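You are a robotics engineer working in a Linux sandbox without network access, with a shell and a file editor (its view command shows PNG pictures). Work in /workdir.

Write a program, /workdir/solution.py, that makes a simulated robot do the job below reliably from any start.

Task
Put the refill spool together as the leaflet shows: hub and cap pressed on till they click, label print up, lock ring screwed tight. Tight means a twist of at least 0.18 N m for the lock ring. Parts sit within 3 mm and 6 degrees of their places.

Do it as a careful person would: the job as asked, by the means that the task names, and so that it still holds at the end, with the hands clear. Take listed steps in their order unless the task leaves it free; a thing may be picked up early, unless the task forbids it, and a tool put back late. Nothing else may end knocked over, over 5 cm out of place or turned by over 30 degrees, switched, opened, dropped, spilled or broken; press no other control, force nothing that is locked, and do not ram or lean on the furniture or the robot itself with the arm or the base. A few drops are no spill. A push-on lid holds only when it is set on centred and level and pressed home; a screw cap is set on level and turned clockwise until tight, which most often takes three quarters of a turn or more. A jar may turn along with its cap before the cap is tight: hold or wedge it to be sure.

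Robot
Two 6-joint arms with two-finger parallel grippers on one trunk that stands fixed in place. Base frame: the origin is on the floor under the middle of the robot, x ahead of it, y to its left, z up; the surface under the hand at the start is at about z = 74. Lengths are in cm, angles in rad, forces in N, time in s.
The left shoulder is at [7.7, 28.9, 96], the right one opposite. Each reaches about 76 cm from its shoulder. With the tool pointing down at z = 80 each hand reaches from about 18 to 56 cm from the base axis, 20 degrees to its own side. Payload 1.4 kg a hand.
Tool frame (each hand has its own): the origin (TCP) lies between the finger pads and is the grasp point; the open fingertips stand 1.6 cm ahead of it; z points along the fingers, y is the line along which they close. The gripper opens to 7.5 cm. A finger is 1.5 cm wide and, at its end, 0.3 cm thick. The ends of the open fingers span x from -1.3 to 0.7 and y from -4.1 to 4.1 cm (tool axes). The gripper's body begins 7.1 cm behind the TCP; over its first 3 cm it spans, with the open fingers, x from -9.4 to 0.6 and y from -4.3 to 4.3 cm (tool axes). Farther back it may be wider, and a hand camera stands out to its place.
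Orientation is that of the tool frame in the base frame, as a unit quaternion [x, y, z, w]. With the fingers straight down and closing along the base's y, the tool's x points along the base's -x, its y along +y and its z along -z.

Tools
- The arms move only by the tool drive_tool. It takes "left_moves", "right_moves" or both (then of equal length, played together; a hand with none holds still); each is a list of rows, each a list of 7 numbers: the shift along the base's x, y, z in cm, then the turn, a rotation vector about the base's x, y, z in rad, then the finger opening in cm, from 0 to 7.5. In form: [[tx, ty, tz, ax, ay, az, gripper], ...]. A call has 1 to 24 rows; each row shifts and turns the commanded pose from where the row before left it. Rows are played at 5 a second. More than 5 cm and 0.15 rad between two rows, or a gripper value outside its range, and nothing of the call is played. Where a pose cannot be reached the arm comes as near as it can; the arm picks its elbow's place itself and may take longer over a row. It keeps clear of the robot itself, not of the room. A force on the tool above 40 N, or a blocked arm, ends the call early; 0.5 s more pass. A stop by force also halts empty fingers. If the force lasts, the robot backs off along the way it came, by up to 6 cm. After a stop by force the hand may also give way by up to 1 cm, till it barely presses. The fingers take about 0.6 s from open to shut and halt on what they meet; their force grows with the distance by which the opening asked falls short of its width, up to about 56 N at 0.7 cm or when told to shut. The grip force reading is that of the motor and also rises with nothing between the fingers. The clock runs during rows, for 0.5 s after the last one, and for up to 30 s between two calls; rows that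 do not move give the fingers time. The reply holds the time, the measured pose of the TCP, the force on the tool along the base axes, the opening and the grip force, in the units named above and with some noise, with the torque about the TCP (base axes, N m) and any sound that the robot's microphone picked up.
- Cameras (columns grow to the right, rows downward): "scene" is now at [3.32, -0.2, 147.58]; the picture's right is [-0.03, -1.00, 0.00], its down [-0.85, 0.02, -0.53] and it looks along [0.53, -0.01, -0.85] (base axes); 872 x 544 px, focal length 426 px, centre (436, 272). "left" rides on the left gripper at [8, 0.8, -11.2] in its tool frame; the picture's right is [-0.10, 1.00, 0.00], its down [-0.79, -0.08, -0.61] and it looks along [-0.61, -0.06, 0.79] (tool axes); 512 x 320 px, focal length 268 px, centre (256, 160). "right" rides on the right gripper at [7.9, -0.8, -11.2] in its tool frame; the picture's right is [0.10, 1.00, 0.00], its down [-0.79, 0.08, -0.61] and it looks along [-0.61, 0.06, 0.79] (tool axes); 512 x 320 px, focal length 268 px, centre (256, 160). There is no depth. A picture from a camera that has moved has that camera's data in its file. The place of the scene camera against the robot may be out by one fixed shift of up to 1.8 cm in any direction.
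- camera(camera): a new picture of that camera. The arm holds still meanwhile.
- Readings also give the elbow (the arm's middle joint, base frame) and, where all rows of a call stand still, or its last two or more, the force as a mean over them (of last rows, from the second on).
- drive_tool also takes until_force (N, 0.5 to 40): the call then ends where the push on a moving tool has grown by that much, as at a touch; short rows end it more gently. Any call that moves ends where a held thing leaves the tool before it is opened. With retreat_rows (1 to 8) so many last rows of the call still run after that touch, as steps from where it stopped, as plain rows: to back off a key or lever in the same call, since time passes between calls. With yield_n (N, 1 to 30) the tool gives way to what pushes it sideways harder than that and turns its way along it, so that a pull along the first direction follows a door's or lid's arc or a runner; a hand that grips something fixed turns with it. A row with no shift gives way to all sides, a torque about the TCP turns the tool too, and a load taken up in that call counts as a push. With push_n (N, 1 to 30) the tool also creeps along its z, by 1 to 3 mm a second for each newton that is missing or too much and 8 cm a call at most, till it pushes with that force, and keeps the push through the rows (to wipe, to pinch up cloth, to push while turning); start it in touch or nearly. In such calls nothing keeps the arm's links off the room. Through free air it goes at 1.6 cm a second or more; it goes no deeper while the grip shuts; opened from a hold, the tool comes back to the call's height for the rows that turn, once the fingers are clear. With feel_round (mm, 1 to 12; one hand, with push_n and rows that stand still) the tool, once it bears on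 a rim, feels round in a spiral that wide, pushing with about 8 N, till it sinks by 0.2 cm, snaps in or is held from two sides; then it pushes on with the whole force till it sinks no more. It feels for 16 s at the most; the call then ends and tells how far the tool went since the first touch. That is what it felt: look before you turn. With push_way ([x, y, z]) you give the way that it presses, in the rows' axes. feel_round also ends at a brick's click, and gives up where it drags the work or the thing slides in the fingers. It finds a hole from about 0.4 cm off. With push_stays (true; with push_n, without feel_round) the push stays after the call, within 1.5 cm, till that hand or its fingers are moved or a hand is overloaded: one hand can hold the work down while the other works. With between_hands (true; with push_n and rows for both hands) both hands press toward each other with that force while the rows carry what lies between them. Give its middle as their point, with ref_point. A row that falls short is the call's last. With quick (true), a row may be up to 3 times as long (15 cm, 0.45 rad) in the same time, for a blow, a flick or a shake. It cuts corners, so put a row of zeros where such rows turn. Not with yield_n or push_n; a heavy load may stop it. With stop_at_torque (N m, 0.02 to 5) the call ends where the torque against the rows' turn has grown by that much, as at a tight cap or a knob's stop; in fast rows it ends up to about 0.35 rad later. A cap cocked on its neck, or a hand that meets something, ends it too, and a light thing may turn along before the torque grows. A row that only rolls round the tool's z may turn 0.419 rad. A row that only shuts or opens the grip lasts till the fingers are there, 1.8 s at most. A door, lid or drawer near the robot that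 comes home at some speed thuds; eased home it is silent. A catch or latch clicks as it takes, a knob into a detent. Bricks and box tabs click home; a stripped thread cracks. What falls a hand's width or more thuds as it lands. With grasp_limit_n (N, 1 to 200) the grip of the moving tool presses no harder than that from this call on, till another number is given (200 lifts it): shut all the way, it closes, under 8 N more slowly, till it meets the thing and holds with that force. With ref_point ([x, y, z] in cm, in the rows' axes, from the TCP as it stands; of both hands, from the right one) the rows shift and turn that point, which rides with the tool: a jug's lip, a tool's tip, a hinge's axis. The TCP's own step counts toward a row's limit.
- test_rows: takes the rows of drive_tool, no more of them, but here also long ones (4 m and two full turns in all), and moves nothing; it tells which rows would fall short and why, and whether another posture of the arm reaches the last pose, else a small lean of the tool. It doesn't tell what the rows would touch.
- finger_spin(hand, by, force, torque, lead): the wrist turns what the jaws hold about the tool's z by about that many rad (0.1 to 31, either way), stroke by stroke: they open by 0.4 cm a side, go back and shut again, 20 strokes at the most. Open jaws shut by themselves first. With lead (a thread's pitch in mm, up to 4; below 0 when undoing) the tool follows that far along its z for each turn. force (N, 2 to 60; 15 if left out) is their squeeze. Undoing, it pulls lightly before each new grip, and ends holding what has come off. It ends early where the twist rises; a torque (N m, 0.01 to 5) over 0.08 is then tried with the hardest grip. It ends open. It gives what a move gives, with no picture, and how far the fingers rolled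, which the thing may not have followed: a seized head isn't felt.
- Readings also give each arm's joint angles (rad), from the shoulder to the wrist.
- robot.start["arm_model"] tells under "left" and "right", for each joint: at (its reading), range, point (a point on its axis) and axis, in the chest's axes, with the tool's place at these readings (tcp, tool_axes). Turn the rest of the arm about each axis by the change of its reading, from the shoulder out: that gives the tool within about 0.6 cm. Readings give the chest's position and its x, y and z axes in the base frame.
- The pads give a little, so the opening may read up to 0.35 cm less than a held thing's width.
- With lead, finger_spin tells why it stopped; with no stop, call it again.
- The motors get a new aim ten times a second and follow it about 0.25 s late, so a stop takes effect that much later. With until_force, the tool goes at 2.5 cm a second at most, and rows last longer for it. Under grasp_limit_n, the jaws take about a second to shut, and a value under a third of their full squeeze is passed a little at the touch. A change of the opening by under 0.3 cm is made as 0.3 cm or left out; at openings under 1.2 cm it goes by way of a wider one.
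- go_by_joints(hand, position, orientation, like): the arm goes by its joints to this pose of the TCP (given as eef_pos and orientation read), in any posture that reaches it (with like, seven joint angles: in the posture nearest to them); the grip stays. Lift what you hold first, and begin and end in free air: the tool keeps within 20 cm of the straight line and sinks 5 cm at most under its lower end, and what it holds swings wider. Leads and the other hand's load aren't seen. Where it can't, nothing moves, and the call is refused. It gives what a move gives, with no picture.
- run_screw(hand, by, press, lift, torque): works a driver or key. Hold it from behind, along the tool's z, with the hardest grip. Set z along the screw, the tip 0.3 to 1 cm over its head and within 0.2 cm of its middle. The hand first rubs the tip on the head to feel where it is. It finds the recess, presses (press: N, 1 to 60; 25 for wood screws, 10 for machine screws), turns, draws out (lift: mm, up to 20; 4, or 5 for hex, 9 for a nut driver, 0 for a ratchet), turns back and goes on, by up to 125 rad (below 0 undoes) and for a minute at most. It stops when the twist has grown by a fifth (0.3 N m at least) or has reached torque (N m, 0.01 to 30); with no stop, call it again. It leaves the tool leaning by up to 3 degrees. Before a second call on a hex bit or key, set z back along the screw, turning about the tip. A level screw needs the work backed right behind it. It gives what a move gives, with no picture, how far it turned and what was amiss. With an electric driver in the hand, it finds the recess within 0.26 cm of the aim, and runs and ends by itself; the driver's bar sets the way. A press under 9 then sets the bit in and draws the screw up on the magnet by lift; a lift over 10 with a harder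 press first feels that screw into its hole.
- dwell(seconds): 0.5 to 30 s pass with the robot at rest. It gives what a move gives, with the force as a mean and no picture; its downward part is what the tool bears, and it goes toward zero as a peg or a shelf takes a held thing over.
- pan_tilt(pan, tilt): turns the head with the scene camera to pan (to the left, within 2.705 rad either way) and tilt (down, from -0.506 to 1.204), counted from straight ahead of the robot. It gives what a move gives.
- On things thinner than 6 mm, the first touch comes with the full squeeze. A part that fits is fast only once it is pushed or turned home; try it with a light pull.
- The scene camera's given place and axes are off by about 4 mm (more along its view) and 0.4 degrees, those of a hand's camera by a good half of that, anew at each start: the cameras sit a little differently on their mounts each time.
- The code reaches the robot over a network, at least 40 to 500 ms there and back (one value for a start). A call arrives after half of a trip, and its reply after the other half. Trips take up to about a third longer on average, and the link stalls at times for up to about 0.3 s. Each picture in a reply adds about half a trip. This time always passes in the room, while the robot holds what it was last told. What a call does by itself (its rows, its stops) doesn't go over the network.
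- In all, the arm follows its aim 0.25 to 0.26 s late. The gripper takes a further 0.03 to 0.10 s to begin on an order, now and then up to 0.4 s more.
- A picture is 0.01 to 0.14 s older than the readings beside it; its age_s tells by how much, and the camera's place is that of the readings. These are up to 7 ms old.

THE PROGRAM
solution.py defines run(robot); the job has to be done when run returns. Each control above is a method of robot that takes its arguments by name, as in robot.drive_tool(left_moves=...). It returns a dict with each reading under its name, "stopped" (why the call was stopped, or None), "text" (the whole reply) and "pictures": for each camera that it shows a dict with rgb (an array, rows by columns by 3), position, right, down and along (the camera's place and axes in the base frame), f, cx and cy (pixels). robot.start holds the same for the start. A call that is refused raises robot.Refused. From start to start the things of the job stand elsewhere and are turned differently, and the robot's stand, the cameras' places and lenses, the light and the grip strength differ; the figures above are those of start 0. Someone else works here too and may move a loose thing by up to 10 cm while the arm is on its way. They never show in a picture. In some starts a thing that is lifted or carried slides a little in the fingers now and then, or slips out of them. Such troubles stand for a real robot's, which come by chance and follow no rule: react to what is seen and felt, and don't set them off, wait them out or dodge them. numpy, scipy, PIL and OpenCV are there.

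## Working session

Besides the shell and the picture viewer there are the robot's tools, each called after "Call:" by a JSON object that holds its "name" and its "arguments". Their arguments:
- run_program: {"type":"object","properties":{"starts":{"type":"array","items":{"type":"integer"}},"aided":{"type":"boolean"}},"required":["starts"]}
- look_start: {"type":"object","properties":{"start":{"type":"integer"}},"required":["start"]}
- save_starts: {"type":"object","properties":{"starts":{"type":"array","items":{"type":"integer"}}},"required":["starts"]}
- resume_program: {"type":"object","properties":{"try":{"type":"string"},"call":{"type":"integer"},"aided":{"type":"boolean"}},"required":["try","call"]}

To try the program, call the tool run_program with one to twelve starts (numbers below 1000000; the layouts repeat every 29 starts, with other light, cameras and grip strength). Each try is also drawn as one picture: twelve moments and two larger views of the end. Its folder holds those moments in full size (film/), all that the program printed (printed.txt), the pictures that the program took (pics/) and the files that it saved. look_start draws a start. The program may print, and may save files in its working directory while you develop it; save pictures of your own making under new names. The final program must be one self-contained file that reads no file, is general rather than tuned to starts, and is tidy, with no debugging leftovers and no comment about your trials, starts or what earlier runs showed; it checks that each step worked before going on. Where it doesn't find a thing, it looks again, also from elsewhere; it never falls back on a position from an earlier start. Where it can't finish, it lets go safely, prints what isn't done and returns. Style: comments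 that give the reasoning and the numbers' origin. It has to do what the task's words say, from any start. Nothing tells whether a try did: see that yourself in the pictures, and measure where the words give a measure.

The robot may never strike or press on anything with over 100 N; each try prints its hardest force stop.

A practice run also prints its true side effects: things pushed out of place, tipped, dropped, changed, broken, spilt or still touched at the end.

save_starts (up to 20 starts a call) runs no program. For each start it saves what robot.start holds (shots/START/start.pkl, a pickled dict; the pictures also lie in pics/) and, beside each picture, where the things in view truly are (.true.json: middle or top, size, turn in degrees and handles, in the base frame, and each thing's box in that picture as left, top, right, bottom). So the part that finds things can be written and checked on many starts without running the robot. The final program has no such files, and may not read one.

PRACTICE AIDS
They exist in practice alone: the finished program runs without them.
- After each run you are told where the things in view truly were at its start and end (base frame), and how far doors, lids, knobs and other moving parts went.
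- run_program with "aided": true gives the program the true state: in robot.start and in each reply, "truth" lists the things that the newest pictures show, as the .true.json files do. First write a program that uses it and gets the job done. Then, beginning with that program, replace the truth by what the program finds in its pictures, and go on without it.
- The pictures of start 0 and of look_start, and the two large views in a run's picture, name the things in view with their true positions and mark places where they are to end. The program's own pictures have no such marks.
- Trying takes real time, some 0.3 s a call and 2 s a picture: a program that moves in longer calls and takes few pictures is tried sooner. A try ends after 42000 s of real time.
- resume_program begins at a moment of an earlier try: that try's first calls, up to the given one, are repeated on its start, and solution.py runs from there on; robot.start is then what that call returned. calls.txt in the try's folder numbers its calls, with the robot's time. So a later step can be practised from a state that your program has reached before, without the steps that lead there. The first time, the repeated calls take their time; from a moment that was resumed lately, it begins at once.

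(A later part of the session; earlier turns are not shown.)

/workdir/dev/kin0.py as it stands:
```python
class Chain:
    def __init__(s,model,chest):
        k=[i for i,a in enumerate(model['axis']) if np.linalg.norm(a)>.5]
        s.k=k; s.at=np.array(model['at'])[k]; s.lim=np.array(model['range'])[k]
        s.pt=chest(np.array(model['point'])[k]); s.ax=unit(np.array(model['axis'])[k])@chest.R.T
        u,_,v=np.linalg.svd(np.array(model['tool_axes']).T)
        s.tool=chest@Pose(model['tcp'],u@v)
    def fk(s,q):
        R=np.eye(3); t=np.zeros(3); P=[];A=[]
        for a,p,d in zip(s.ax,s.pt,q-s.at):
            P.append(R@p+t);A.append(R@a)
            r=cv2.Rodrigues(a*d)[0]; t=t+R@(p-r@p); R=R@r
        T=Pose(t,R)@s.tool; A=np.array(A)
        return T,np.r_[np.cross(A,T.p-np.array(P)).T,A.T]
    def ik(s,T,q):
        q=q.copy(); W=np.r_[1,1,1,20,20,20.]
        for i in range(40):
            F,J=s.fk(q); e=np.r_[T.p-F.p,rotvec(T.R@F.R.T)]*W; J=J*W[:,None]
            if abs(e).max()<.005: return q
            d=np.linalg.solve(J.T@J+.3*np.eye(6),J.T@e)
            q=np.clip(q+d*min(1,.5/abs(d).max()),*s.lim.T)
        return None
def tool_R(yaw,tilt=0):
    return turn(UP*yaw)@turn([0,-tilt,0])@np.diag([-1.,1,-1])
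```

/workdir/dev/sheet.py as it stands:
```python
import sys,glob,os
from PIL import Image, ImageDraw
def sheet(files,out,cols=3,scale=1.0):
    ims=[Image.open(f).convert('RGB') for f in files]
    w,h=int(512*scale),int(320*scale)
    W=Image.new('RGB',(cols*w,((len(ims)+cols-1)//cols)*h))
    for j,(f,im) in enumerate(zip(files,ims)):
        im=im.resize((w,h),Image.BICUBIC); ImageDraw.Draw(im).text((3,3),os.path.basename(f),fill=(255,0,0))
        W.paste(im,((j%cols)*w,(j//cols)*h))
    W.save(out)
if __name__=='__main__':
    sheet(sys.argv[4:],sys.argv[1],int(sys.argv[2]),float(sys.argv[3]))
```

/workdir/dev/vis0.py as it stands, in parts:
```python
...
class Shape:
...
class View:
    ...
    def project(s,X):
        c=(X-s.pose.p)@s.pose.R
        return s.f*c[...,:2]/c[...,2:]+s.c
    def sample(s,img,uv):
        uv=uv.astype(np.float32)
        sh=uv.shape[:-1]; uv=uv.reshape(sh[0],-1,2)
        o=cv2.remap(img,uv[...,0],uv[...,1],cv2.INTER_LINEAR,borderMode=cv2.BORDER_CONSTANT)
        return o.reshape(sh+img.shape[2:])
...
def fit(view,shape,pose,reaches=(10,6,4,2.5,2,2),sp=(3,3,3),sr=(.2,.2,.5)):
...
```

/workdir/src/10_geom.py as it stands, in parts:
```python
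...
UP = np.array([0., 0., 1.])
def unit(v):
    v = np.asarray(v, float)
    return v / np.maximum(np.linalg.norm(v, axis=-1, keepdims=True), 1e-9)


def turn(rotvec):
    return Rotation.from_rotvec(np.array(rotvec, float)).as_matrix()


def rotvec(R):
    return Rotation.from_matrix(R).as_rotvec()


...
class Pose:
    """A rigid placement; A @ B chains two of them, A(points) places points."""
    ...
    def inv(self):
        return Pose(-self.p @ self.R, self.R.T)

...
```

```bash
cd /workdir; python3 dev/sheet.py /tmp/s1.png 3 1.1 runs/006_start10/pics/08[257]_right.png
cat > /tmp/b.py <<'E'
exec(open('/workdir/dev/vis0.py').read());exec(open('/workdir/dev/kin0.py').read())
import pickle,glob
np.set_printoptions(suppress=True,linewidth=150)
win=np.array([[4.0,15.5],[4.35,22],[5.4,22],[5.8,17.3]])*[1,np.pi/180]
LF0=Shape([(0,0),(7,0),(7,.4),(0,.4)],win)
UF=Shape([(2.1,0),(7,0),(7,.4),(2.1,.4)],win)
data=[]
for d in sorted(glob.glob('runs/006*')):
    print(d)
    for tag,c,st,r in pickle.load(open(d+'/log.pkl','rb')):
        if 'flange' not in tag: continue
        t=[t for t in r['truth'] if t['name']==tag]
        if not t: continue
        t=t[0]
        truth=Pose([*t['centre'][:2],t['foot_top_z'][0]],turn(UP*np.radians(t['yaw'])))
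        v=View(r['pictures'][c])
        pose,(X,uv,n,w,G,res)=fit(v,LF0 if c=='left' else UF,truth,reaches=(20,14,10,6,4,2.5,2,2))
        tool=Pose(st[c+'_eef_pos'],Rotation.from_quat(st[c+'_orientation']).as_matrix())
        C=truth@pose.inv
        q=np.array(st[c+'_joint angles'])[[0,1,3,4,5,6]]
        print(c,np.round(tool.p,0),'err',np.round(C(tool.p)-tool.p,2),'rot',np.round(np.degrees(rotvec(C.R)),1),'res',np.round(np.median(abs(res)),2),np.round(q,1))
        if np.median(abs(res))<.3: data.append((d,c,q,tool.p,tool.R,C(tool.p),C.R@tool.R))
pickle.dump(data,open('/tmp/cal.pkl','wb'))
E
python3 /tmp/b.py
```

```text
runs/006_start10
left [47.  8. 86.] err [-0.55 -2.49 -0.05] rot [12.2  0.4  5.2] res 0.62 [0.5 0.8 1.2 1.  1.6 0.2]
left [51. 12. 84.] err [ 0.04 -0.11 -0.43] rot [ 1.5  0.9 -1.8] res 0.75 [ 0.4  0.9  1.1  1.   1.3 -1.1]
left [51. 12. 84.] err [-0.15  0.04  0.02] rot [2.3 0.4 3.8] res 0.78 [ 0.4  0.9  1.   1.2  1.3 -1.5]
left [51.  6. 83.] err [-1.38 -1.48 -0.81] rot [ 9.9 -6.1  3.9] res 0.83 [0.5 0.9 1.2 0.8 1.7 0.3]
left [47.  6. 84.] err [-0.17 -1.49 -1.61] rot [ 9.7 -2.8 -0.1] res 0.8 [0.5 0.9 1.  1.1 1.6 1.1]
left [47.  9. 84.] err [ 1.31 -3.22  0.55] rot [12.9  7.   7. ] res 0.83 [0.5 0.8 1.2 1.1 1.8 1.4]
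left [48.  8. 84.] err [-0.28 -2.77 -1.13] rot [16.3 -2.6  1.4] res 0.78 [0.5 0.9 1.1 1.1 1.8 1.5]
left [45.  7. 85.] err [ 1.74 -1.91  1.52] rot [ 5.4 10.2  9.5] res 0.74 [0.6 0.8 1.3 1.1 1.9 1.4]
left [52. 12. 85.] err [ 0.55 -0.56  0.2 ] rot [3.9 2.7 1.9] res 0.77 [ 0.4  1.   0.8  1.3  1.4 -1.8]
right [ 57. -22.  87.] err [-1.8  -1.92 -0.19] rot [ 6.8 -5.5  1. ] res 0.55 [ 0.2  1.1  0.7  1.2  1.5 -0.4]
right [ 54. -20.  84.] err [-1.46 -0.88  0.53] rot [ 6.1 -3.1  2.3] res 0.65 [0.2 1.  1.  1.1 1.8 1. ]
right [ 50. -21.  84.] err [-0.18 -0.68  0.11] rot [-0.3  2.4  0. ] res 0.22 [ 0.2  0.9  1.   1.2  1.6 -0.2]
right [ 54. -22.  84.] err [-1.58 -0.99 -0.3 ] rot [ 6.3 -5.1  1.2] res 0.71 [0.2 0.9 1.  1.  1.7 0.5]
right [ 56. -21.  86.] err [-0.06 -0.72  0.03] rot [-0.6  2.6  0. ] res 0.17 [ 0.2  1.   0.8  1.2  1.3 -1.2]
right [ 51. -18.  85.] err [0.64 0.13 0.04] rot [ 0.6  1.5 -3.6] res 0.61 [ 0.3  0.8  1.1  1.   1.5 -0.1]
right [ 54. -23.  87.] err [-0.14 -0.39  0.  ] rot [-0.3  2.7  0.3] res 0.18 [ 0.1  0.8  1.1  1.1  1.3 -1. ]
right [ 52. -24.  86.] err [2.42 1.64 1.2 ] rot [-10.3  12.7   4.4] res 0.76 [ 0.1  0.8  1.2  1.   1.5 -0.1]
right [ 51. -21.  87.] err [-0.31 -0.17  0.34] rot [-0.5  2.4  0.1] res 0.18 [0.1 1.  0.8 1.4 1.6 0.8]
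runs/006_start15
left [48.  5. 85.] err [0.14 0.24 0.07] rot [1.1 0.5 0.1] res 0.16 [ 0.6  1.   0.9  1.2  1.5 -1.1]
left [49.  3. 84.] err [-0.06  0.13 -0.04] rot [ 0.8  0.7 -0.3] res 0.16 [ 0.5  0.9  1.1  0.8  1.5 -0.2]
left [45.  6. 87.] err [0.14 0.34 0.01] rot [ 0.8  0.7 -0.1] res 0.16 [0.6 0.7 1.3 0.8 1.7 0.3]
left [46.  5. 83.] err [0.06 0.36 0.03] rot [0.8 0.7 0.1] res 0.16 [0.6 0.8 1.3 0.7 1.7 0.2]
left [47.  1. 85.] err [ 0.21  0.43 -0.  ] rot [0.6 0.7 0.1] res 0.15 [0.6 1.  0.9 1.1 1.7 0.8]
left [43.  1. 84.] err [ 0.21  0.34 -0.05] rot [1.1 0.7 0.1] res 0.16 [ 0.7  0.9  1.   1.1  1.6 -0.1]
left [43.  2. 85.] err [ 0.15  0.44 -0.01] rot [ 0.4  0.5 -0.1] res 0.17 [0.7 0.8 1.2 1.1 1.9 1.5]
left [47.  7. 84.] err [0.19 0.03 0.12] rot [ 0.9  0.5 -0.1] res 0.16 [ 0.5  1.1  0.8  1.3  1.6 -0.3]
left [48.  2. 85.] err [0.2  0.38 0.  ] rot [ 0.7  0.5 -0.1] res 0.18 [0.6 1.1 0.7 1.2 1.6 0.3]
right [ 51. -21.  87.] err [-0.18  0.1   0.35] rot [ 0.4 -2.9 -1. ] res 0.15 [0.2 0.7 1.3 0.9 1.7 0.7]
right [ 52. -22.  84.] err [-0.27  0.15  0.03] rot [ 0.  -2.9 -1.1] res 0.2 [ 0.2  1.   0.8  1.2  1.6 -0.2]
right [ 52. -21.  85.] err [-0.21  0.12  0.22] rot [ 0.3 -2.8 -1.2] res 0.17 [0.2 0.8 1.2 1.  1.7 0.4]
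right [ 57. -21.  85.] err [-0.45  0.2   0.23] rot [-0.2 -2.6 -1.3] res 0.14 [ 0.2  1.1  0.6  1.3  1.4 -1. ]
right [ 51. -22.  84.] err [-0.56  0.16  0.25] rot [ 0.7 -3.8 -0.5] res 0.34 [ 0.2  0.7  1.5  0.7  1.6 -0. ]
right [ 53. -20.  87.] err [-0.19  0.11  0.23] rot [ 0.3 -2.9 -1.4] res 0.18 [0.2 0.9 0.9 1.1 1.7 0.6]
right [ 52. -22.  83.] err [-0.15  0.04  0.07] rot [-0.6 -2.7 -0.6] res 0.16 [0.1 0.9 1.1 1.1 1.5 1.5]
right [ 54. -20.  87.] err [-0.21  0.21  0.22] rot [ 0.3 -3.2 -1.6] res 0.14 [0.2 0.9 1.  1.2 1.9 1.4]
right [ 52. -22.  86.] err [-0.22  0.22  0.33] rot [ 0.1 -2.6 -1.1] res 0.19 [ 0.2  0.7  1.3  0.8  1.5 -0.4]
runs/006_start2
left [50. 13. 83.] err [-0.22  0.5  -0.17] rot [1.9 1.1 0.8] res 0.18 [ 0.4  0.7  1.4  0.6  1.5 -0.2]
left [55. 11. 84.] err [-4.45  3.14 -0.52] rot [ -9.6 -15.6   8.2] res 0.59 [ 0.3  0.9  1.1  0.8  1.3 -0.6]
left [48. 10. 82.] err [ 0.01 -0.17 -0.19] rot [1.7 0.8 0.4] res 0.15 [0.4 0.9 1.2 1.  1.6 1.5]
left [52.  9. 86.] err [-0.24  0.28 -0.1 ] rot [1.6 0.9 0.6] res 0.13 [0.4 1.  0.7 1.2 1.6 0.4]
left [51.  8. 85.] err [-0.14  0.17 -0.12] rot [1.6 0.8 0.6] res 0.14 [0.4 1.  0.8 1.2 1.7 0.8]
left [51. 10. 82.] err [ 0.44  2.16 -0.25] rot [-7.4  3.3  0.1] res 0.53 [ 0.4  0.9  1.   1.   1.3 -1.2]
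left [51. 10. 86.] err [-0.01 -0.31 -0.01] rot [1.5 0.4 0. ] res 0.13 [0.4 1.  0.9 1.3 1.7 1.6]
left [49. 10. 81.] err [ 0.15  0.07 -0.12] rot [1.7 0.5 0.3] res 0.15 [0.4 1.  1.1 1.2 1.7 1.7]
left [48. 10. 86.] err [-0.18  0.24 -0.12] rot [1.8 0.9 1.1] res 0.14 [0.4 0.8 1.2 1.  1.7 0.6]
right [ 57. -14.  85.] err [0.34 0.26 0.02] rot [-0.6 -0.2  2.4] res 0.57 [ 0.3  1.1  0.8  1.   1.5 -0.3]
right [ 58. -15.  83.] err [ 0.04  0.05 -0.09] rot [ 0.9 -1.7  2.6] res 0.17 [0.3 1.  0.9 0.9 1.7 0.3]
right [ 59. -15.  85.] err [0.26 0.57 0.01] rot [-1.2  0.1  2.6] res 0.55 [ 0.3  1.   0.9  0.9  1.6 -0. ]
right [ 58. -17.  86.] err [0.17 0.58 0.03] rot [-0.7 -0.3  2.5] res 0.51 [0.3 1.  0.8 1.  1.7 0.3]
right [ 58. -14.  86.] err [ 0.27  0.41 -0.15] rot [-1.2 -0.9  1.9] res 0.57 [0.3 1.  0.7 1.  1.6 0.1]
right [ 58. -14.  85.] err [ 0.01  0.05 -0.06] rot [ 0.9 -1.9  2.4] res 0.14 [0.3 1.1 0.7 1.  1.6 0.2]
right [ 60. -17.  84.] err [-0.01  0.25 -0.05] rot [ 0.6 -2.1  2.7] res 0.12 [ 0.2  1.1  0.7  1.   1.6 -0. ]
right [ 57. -15.  83.] err [-0.21 -0.02 -0.18] rot [ 1. -3.  3.] res 0.33 [0.3 1.  1.  0.8 1.7 0.2]
runs/006_start4
left [50.  6. 83.] err [ 0.38  0.26 -0.15] rot [ 2.2 -1.  -3.7] res 0.17 [ 0.5  0.8  1.3  0.7  1.4 -0.4]
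left [50.  2. 84.] err [ 0.59 -2.6  -2.22] rot [15.3 -5.6 14.4] res 0.72 [0.6 1.  1.  1.  1.9 1. ]
left [51.  7. 83.] err [ 0.3  -0.06 -0.12] rot [ 2.4 -0.4 -3.4] res 0.15 [ 0.5  0.9  1.   0.9  1.5 -0.3]
left [49.  7. 84.] err [ 0.21 -0.18 -0.06] rot [ 1.5  0.3 -3.6] res 0.17 [ 0.6  1.   0.9  1.3  1.6 -1.4]
left [49.  2. 82.] err [ 0.25  0.05 -0.21] rot [ 2.  -0.5 -4.1] res 0.17 [ 0.6  1.2  0.5  1.3  1.6 -0.2]
left [47.  0. 81.] err [-0.75 -0.34 -3.67] rot [ 13.  -17.4  -2.1] res 0.64 [0.6 1.2 0.7 1.2 1.7 0.7]
left [40.  8. 84.] err [ 0.03 -0.21 -0.16] rot [ 1.  -1.  -3.7] res 0.14 [ 0.5  0.6  1.6  0.9  1.2 -1.4]
left [38. 11. 83.] err [ 0.21  0.36 -0.1 ] rot [ 1.5  0.1 -4. ] res 0.17 [0.5 0.6 1.6 0.9 1.6 0.5]
left [42.  7. 85.] err [-0.16  0.52 -0.2 ] rot [ 1.7  0.3 -4. ] res 0.15 [0.5 0.7 1.4 1.  1.6 1.5]
right [ 54. -31.  87.] err [-0.46  0.14  0.25] rot [ 1.5 -0.8  1.2] res 0.12 [0.  0.8 1.2 1.  1.9 1.2]
right [ 54. -30.  84.] err [-0.47  0.12  0.27] rot [ 1.3 -1.   1.3] res 0.13 [0.  0.9 1.1 1.  1.7 0.6]
right [ 54. -32.  84.] err [-0.52 -0.08  0.19] rot [ 1.  -1.1  1.7] res 0.15 [-0.   0.8  1.2  0.8  1.6  0.2]
right [ 55. -32.  88.] err [-0.01  0.09  0.38] rot [0.  1.5 1. ] res 0.42 [-0.   1.   0.8  1.2  1.6  0.1]
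right [ 54. -33.  86.] err [-0.01 -0.57  0.13] rot [ 1.2 -1.8  0.7] res 0.14 [-0.   0.9  0.9  1.3  1.4 -1.5]
right [ 52. -31.  85.] err [-0.37 -0.49  0.17] rot [ 1.5 -1.2  1.2] res 0.15 [ 0.   0.9  1.   1.2  1.5 -0.6]
right [ 58. -32.  84.] err [-0.49 -0.3   0.3 ] rot [ 0.9 -1.5  1.2] res 0.13 [-0.   1.1  0.8  1.1  1.5 -0.4]
right [ 55. -29.  86.] err [-0.12 -0.44  0.03] rot [ 1.7 -1.2  0.8] res 0.14 [ 0.1  1.1  0.7  1.4  1.6 -1.2]
right [ 56. -24.  86.] err [-0.52 -0.01  0.19] rot [ 1.4 -0.8  1.4] res 0.13 [0.1 1.  0.8 1.2 1.7 0.7]
```

View /tmp/s1.png

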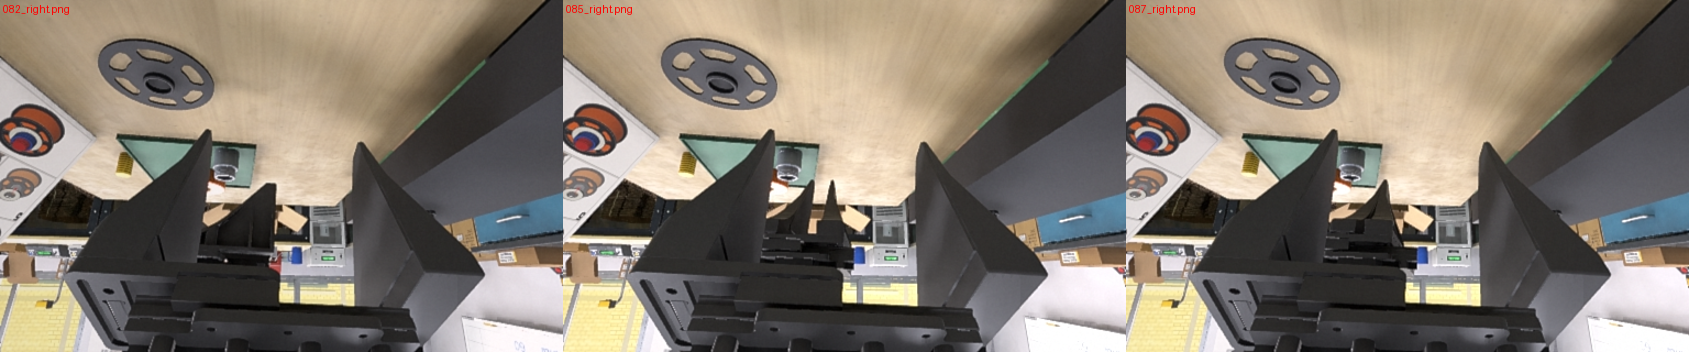

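```bash
cd /workdir; cat > /tmp/b.py <<'E'
exec(open('/workdir/dev/vis0.py').read())
import pickle
from PIL import Image
log=pickle.load(open('runs/005_start7/log.pkl','rb'))
out=[]
for k in (-10,-3):
    im=log[k][1]['pictures']['left']['rgb']
    im=(255*(im/255.)**.55).astype(np.uint8)
    im=cv2.resize(im[110:320,60:490],None,fx=3.5,fy=3.5,interpolation=cv2.INTER_CUBIC)
    for x in range(60,490,20):
        X=int((x-60+.5)*3.5); im[::6,X]=(255,0,0); cv2.putText(im,str(x),(X,12),0,.4,(255,0,0))
    for y in range(120,320,20):
        Y=int((y-110+.5)*3.5); im[Y,::6]=(255,0,0); cv2.putText(im,str(y),(0,Y),0,.4,(255,0,0))
    out.append(im)
Image.fromarray(np.vstack(out)).save('/tmp/z.png')
# mounts as given
for c in ('left','right'):
    M=[]
    for i in range(29):
        s=pickle.load(open(f'shots/{i}/start.pkl','rb'))
        tool=Pose(s[c+'_eef_pos'],Rotation.from_quat(s[c+'_orientation']).as_matrix())
        m=tool.inv@View(s['pictures'][c]).pose; M.append(np.r_[m.p,rotvec(m.R)])
    print(c,np.round(np.mean(M,0),4),np.round(np.std(M,0),4))
E
python3 /tmp/b.py
```

```text
left [  7.9512   0.7779 -11.2386  -0.4964  -0.5476   1.6013] [0.0562 0.0476 0.0179 0.0013 0.0014 0.0008]
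right [  7.949   -0.7785 -11.291   -0.5334  -0.4838   1.4152] [0.0816 0.0886 0.0226 0.0012 0.0011 0.0009]
```

View /tmp/z.png

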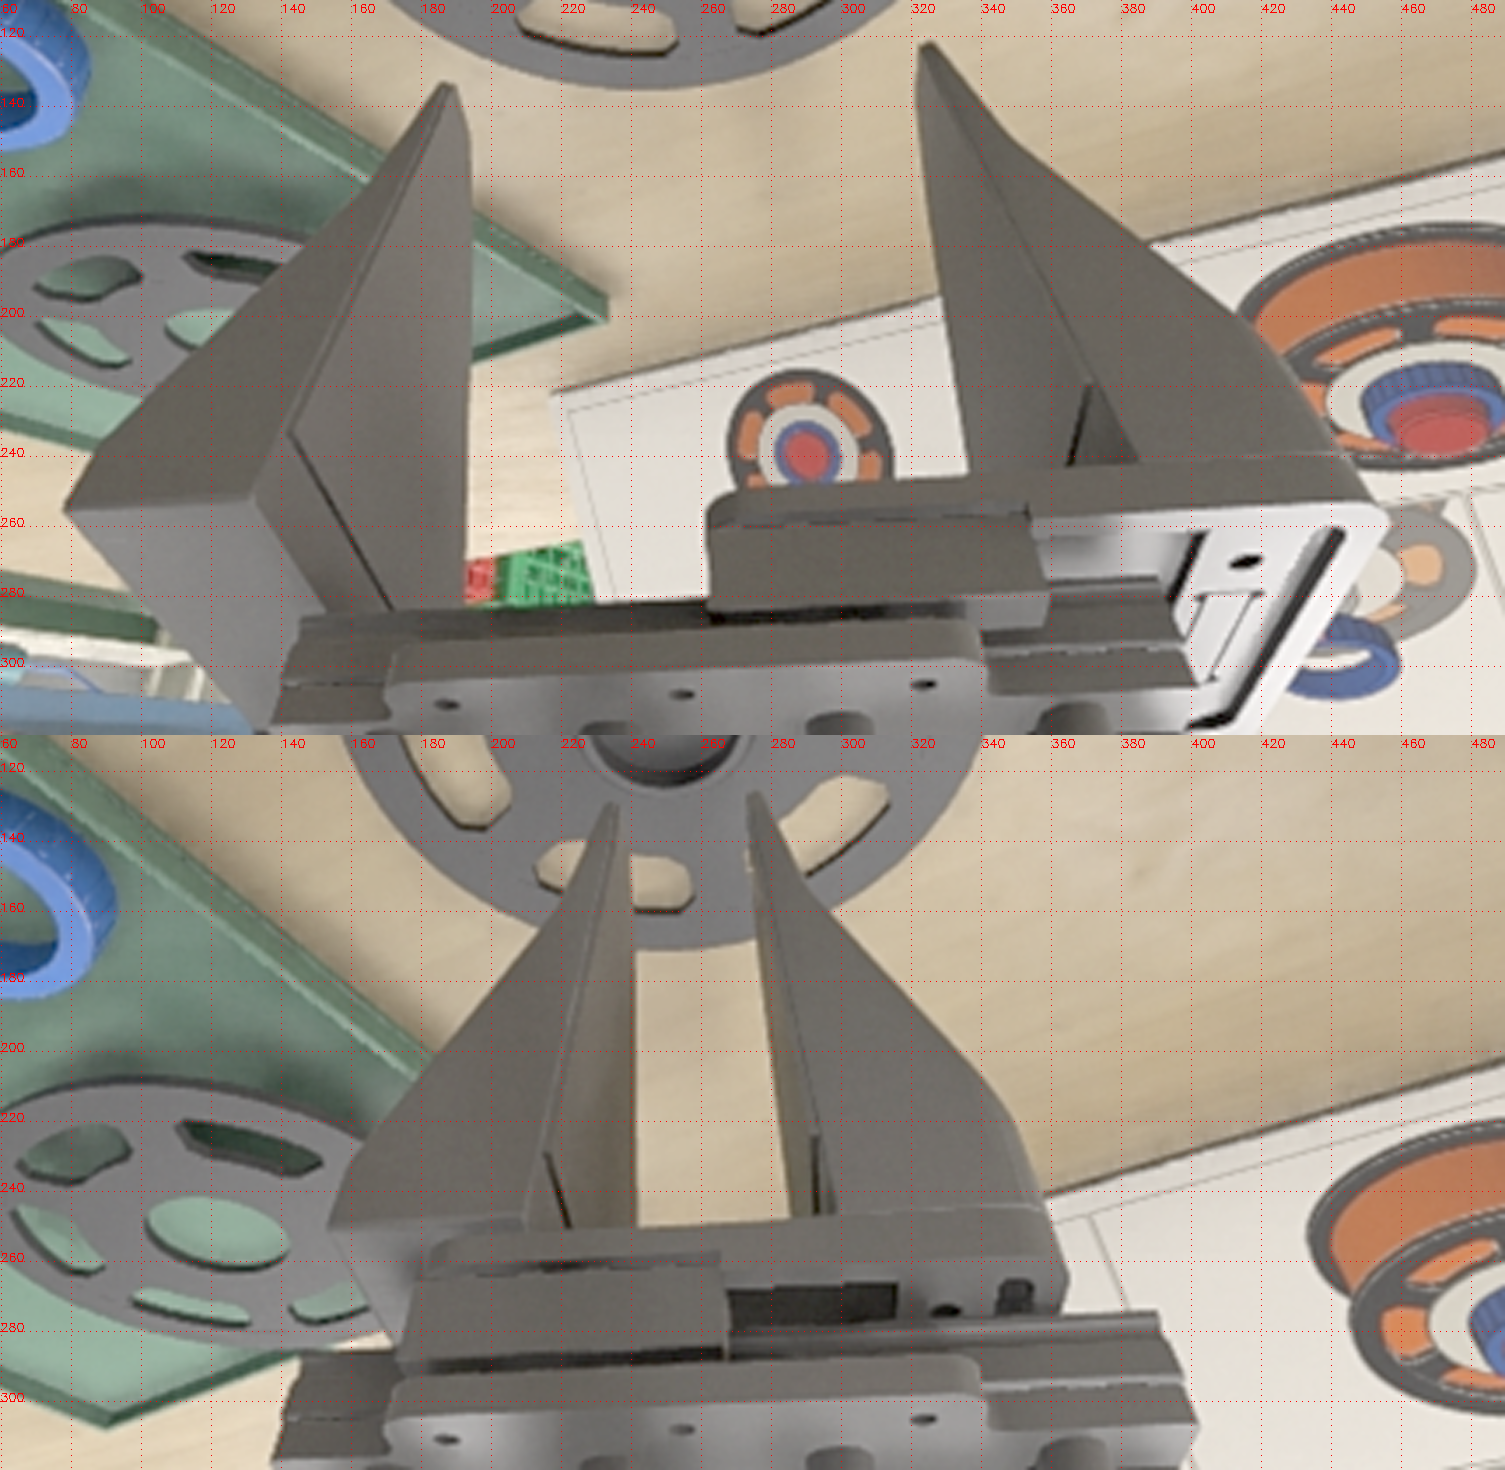

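```bash
cd /workdir; cat > /tmp/b.py <<'E'
exec(open('/workdir/dev/vis0.py').read())
import pickle
from scipy.optimize import least_squares
np.set_printoptions(suppress=True,linewidth=150)
log=pickle.load(open('runs/005_start7/log.pkl','rb'))
def mk(st,pic,c):
    v=View(pic); tool=Pose(st[c+'_eef_pos'],Rotation.from_quat(st[c+'_orientation']).as_matrix())
    v.pose=tool.inv@v.pose; v.open=st[c+'_opening']; return v
v=mk(log[-10][0],log[-10][1]['pictures']['left'],'left')
def back(v,uv,ax,val):
    d=v.pose.R@np.r_[(np.array(uv)-v.c)/v.f,1]; return v.pose.p+d*(val-v.pose.p[ax])/d[ax]
for uv in [(185.5,134),(175,148),(163,163),(140,185),(120,203),(100,223),(90,234),(78,255),(131,252),(142,233)]: print(np.round(back(v,uv,0,.6),2))
for uv in [(189,134),(193.5,148),(194.5,180),(194,220),(193,280)]: print(np.round(back(v,uv,1,-3.75),2))
for uv in [(323,122),(321.5,135),(326,180),(336,244)]: print(np.round(back(v,uv,1,3.75),2))
for uv in [(327,122),(337,135),(350,151),(385,178),(415,203),(432,222),(457,256),(262,252),(262,284)]: print(np.round(back(v,uv,0,.6),2))
# outline model: outer edge (y beyond the pad, z) at x=xf ; far edge (x,z) at y=pad
Z=np.array([1.5,0,-2,-4,-5.5]);
def model(par,opening):
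    xf=.6; yo=par[:5]; xb=par[5:10]; out=[]
    for s in(-1,1):
        z=np.arange(1.3,-5,-.2)
        A=np.c_[0*z+xf,s*(opening/2+np.interp(-z,-Z,yo)),z]; A2=np.c_[0*z+xf,s*(opening/2+np.interp(-z+.05,-Z,yo)),z-.05]
        out.append((A,A2))
        A=np.c_[np.interp(-z,-Z,xb),0*z+s*opening/2,z]; A2=np.c_[np.interp(-z+.05,-Z,xb),0*z+s*opening/2,z-.05]
        out.append((A,A2))
    return [np.concatenate(x) for x in zip(*out)]
E
python3 /tmp/b.py
```

```text
[ 0.6  -3.67  1.  ]
[ 0.6  -3.94 -0.26]
[ 0.6  -4.22 -1.43]
[ 0.6  -4.83 -2.87]
[ 0.6  -5.3  -3.86]
[ 0.6  -5.67 -4.83]
[ 0.6  -5.81 -5.31]
[ 0.6  -5.79 -6.14]
[ 0.6  -3.98 -6.14]
[ 0.6  -3.86 -5.4 ]
[ 0.12 -3.75  1.77]
[-0.91 -3.75  1.83]
[-2.23 -3.75  0.45]
[-3.55 -3.75 -1.43]
[-5.29 -3.75 -3.99]
[0.37 3.75 1.44]
[-0.56  3.75  1.6 ]
[-2.38  3.75 -0.19]
[-4.06  3.75 -3.14]
[0.6  3.86 1.02]
[ 0.6   4.07 -0.27]
[ 0.6   4.32 -1.62]
[ 0.6   5.13 -3.5 ]
[ 0.6   5.64 -4.84]
[ 0.6   5.79 -5.67]
[ 0.6   5.86 -6.89]
[ 0.6   0.32 -6.41]
[ 0.6   0.3  -7.43]
```

```bash
cd /workdir; sed -i '/^for uv in/d; /^# outline/,$d' /tmp/b.py; cat >> /tmp/b.py <<'E'
views=[];gid=[]
for k in (-10,-7,-6,-5,-4,-3):
    views.append(mk(log[k][0],log[k][1]['pictures']['left'],'left')); gid.append(0)
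for i in range(29):
    s=pickle.load(open(f'shots/{i}/start.pkl','rb'))
    for c in('left','right'):
        if (i,c)==(7,'left'): continue
        views.append(mk(s,s['pictures'][c],c)); gid.append(max(gid)+1)
Z=np.array([1.6,.8,0,-1.5,-3,-4.5,-5.5]); ZB=np.array([1.6,1.2,0.4,-1.4,-4])
par=np.r_[[.17,.25,.35,.65,1.2,1.8,2.05],[.3,.6],[-.8,-1.5,-2.3,-3.6,-5.3],1.6]
def model(par,opening):
    yo=par[:7]; xf=par[7:9]; xb=par[9:14]; out=[]
    for s in(-1,1):
        f=lambda z:np.c_[np.interp(z,[-5,1.6],xf[::-1]),s*(opening/2+np.interp(-z,-Z,yo)),z]
        z=np.arange(1.4,-5.2,-.2); out.append((f(z),f(z-.05)))
        f=lambda z:np.c_[np.interp(-z,-ZB,xb),0*z+s*opening/2,z]
        z=np.r_[1.55,1.45,1.35,np.arange(1.2,-2.5,-.2)]; out.append((f(z),f(z-.05)))
        A=np.array([[xf[0],s*(opening/2+y),par[14]] for y in(.06,.1)]); out.append((A,A+[0,.02,0]))
    return [np.concatenate(x) for x in zip(*out)]
sh=np.zeros((max(gid)+1,3))
for reach in (8,5,3,2):
    obs=[]
    for v,g in zip(views,gid):
        A,B=model(par,v.open); uv=v.project(A-sh[g]); t=unit(v.project(B-sh[g])-uv); n=np.c_[t[:,1],-t[:,0]]
        s=np.arange(-reach-1,reach+1.01,.5)
        prof=v.sample(v.rgb,uv[:,None]+s[None,:,None]*n[:,None])
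        gr=np.linalg.norm(prof[:,3:]-prof[:,:-3],axis=-1); sg=(s[3:]+s[:-3])/2
        k=np.clip(gr.argmax(1),1,len(sg)-2); i=np.arange(len(k)); a,b,c=gr[i,k-1],gr[i,k],gr[i,k+1]
        off=sg[k]+.5*np.clip(.5*(a-c)/np.minimum(a-2*b+c,-1e-6),-.5,.5)
        obs.append((uv+off[:,None]*n,n,np.minimum(b/40,1)))
    def res(x):
        p=x[:15]; S=x[15:].reshape(-1,3)
        return np.concatenate([w*((uv-v.project(model(p,v.open)[0]-S[g]))*n).sum(1)*(2 if g==0 else 1) for v,g,(uv,n,w) in zip(views,gid,obs)]+[S.ravel()/.2*.4,S.mean(0)*30,[(p[14]-1.6)*3]])
    r=least_squares(res,np.r_[par,sh.ravel()],loss='cauchy',f_scale=.5,max_nfev=12)
    par=r.x[:15]; sh=r.x[15:].reshape(-1,3)
    print(np.round(par,2),np.median(abs(r.fun)),sh.std(0),sh.mean(0),sh[0])
print(sh[1::2].mean(0),sh[2::2].mean(0))
E
time python3 /tmp/b.py
```

```text
[ 0.22  0.35  0.46  0.76  1.37  1.97  2.3   0.51  0.63 -0.71 -1.02 -1.71 -2.8  -4.93  1.43] 0.36681814910917254 [0.14135071 0.1191482  0.11555948] [-0.04107027 -0.04014344  0.02028226] [ 0.26645393 -0.04498177 -0.23363352]
[ 0.18  0.33  0.45  0.74  1.37  1.98  2.36  0.57  0.65 -0.53 -0.86 -1.63 -2.79 -4.46  1.36] 0.22107478189869298 [0.19047955 0.16351965 0.20405456] [-0.05429692 -0.04518852  0.0012329 ] [ 0.33041555 -0.04157854 -0.33080999]
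[ 0.15  0.32  0.44  0.73  1.35  1.96  2.35  0.58  0.65 -0.43 -0.83 -1.6  -2.78 -4.42  1.33] 0.18499452137827554 [0.19811671 0.16252935 0.20893791] [-0.05637579 -0.03890047 -0.01101492] [ 0.33336668 -0.04192868 -0.35180605]
[ 0.13  0.32  0.44  0.71  1.33  1.94  2.33  0.58  0.65 -0.24 -0.71 -1.5  -2.7  -4.33  1.26] 0.16730935893579618 [0.20722909 0.16144049 0.23173776] [-0.03967028 -0.03609042 -0.10760624] [ 0.35449963 -0.04161338 -0.44739875]
[-0.0681142  -0.016611   -0.11837747] [-0.024288   -0.05606828 -0.08431488]
real	1m27.479s
user	1m31.139s
sys	0m0.516s
```

```bash
cd /workdir; python3 - <<'E'
s=open('/tmp/b.py').read()
s=s.replace("p=x[:15]; S=x[15:].reshape(-1,3)","p=x[:15]; S=x[15:].reshape(-1,3); S=S-S.mean(0)")
s=s.replace("par=r.x[:15]; sh=r.x[15:].reshape(-1,3)","par=r.x[:15]; sh=r.x[15:].reshape(-1,3); sh=sh-sh.mean(0)")
s=s.replace("S.mean(0)*30,[(p[14]-1.6)*3]","x[15:].reshape(-1,3).mean(0)").replace("(8,5,3,2)","(10,7,5,3,2)").replace("max_nfev=12","max_nfev=8")
s+='''
from PIL import Image
ims=[]
for j in (0,5,7,12):
    v=views[j]; A,B=model(par,v.open); uv=v.project(A-sh[gid[j]])
    im=cv2.resize((255*(v.rgb[100:200,150:370]/255)**.6).astype(np.uint8),None,fx=3.6,fy=3.6,interpolation=cv2.INTER_CUBIC)
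    for q in uv: cv2.circle(im,tuple(np.round(((q-[150,100]+.5)*3.6-.5)*4).astype(int)),4,(0,255,0),-1,cv2.LINE_AA,2)
    ims.append(im)
Image.fromarray(np.vstack([np.hstack(ims[:2]),np.hstack(ims[2:])])).save('/tmp/z.png')
'''
open('/tmp/b.py','w').write(s)
E
time python3 /tmp/b.py
```

```text
[ 0.22  0.35  0.46  0.76  1.37  2.    2.32  0.58  0.66 -0.66 -0.98 -1.62 -2.67 -4.97  1.39] 0.5581969659032588 [0.17342848 0.12793871 0.09093644] [-0. -0. -0.] [ 0.32998822 -0.04355889 -0.25455784]
[ 0.17  0.34  0.46  0.75  1.38  2.    2.38  0.62  0.68 -0.5  -0.82 -1.6  -2.67 -4.76  1.37] 0.30318052660097616 [0.17759619 0.14624764 0.13289964] [-0.  0. -0.] [ 0.38155985 -0.04089421 -0.31231478]
[ 0.16  0.33  0.45  0.74  1.37  1.98  2.36  0.64  0.71 -0.42 -0.77 -1.56 -2.67 -4.62  1.34] 0.23077620595102533 [0.19081314 0.15304337 0.156465  ] [-0. -0. -0.] [ 0.39868406 -0.0414223  -0.33283811]
[ 0.14  0.32  0.44  0.73  1.35  1.97  2.35  0.66  0.72 -0.33 -0.74 -1.52 -2.68 -4.42  1.31] 0.19067011788283017 [0.20659033 0.15205401 0.19255141] [-0.  0. -0.] [ 0.40819024 -0.04200456 -0.35605449]
[ 0.13  0.32  0.44  0.72  1.35  1.96  2.35  0.66  0.73 -0.27 -0.73 -1.5  -2.68 -4.38  1.31] 0.1832982358561569 [0.21008768 0.15227996 0.19756015] [-0. -0. -0.] [ 0.4140434  -0.04266282 -0.36345045]
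[-0.05282081  0.01229756 -0.00354179] [ 0.03992    -0.01121309  0.01664866]
real	0m59.196s
user	1m2.809s
sys	0m0.434s
```

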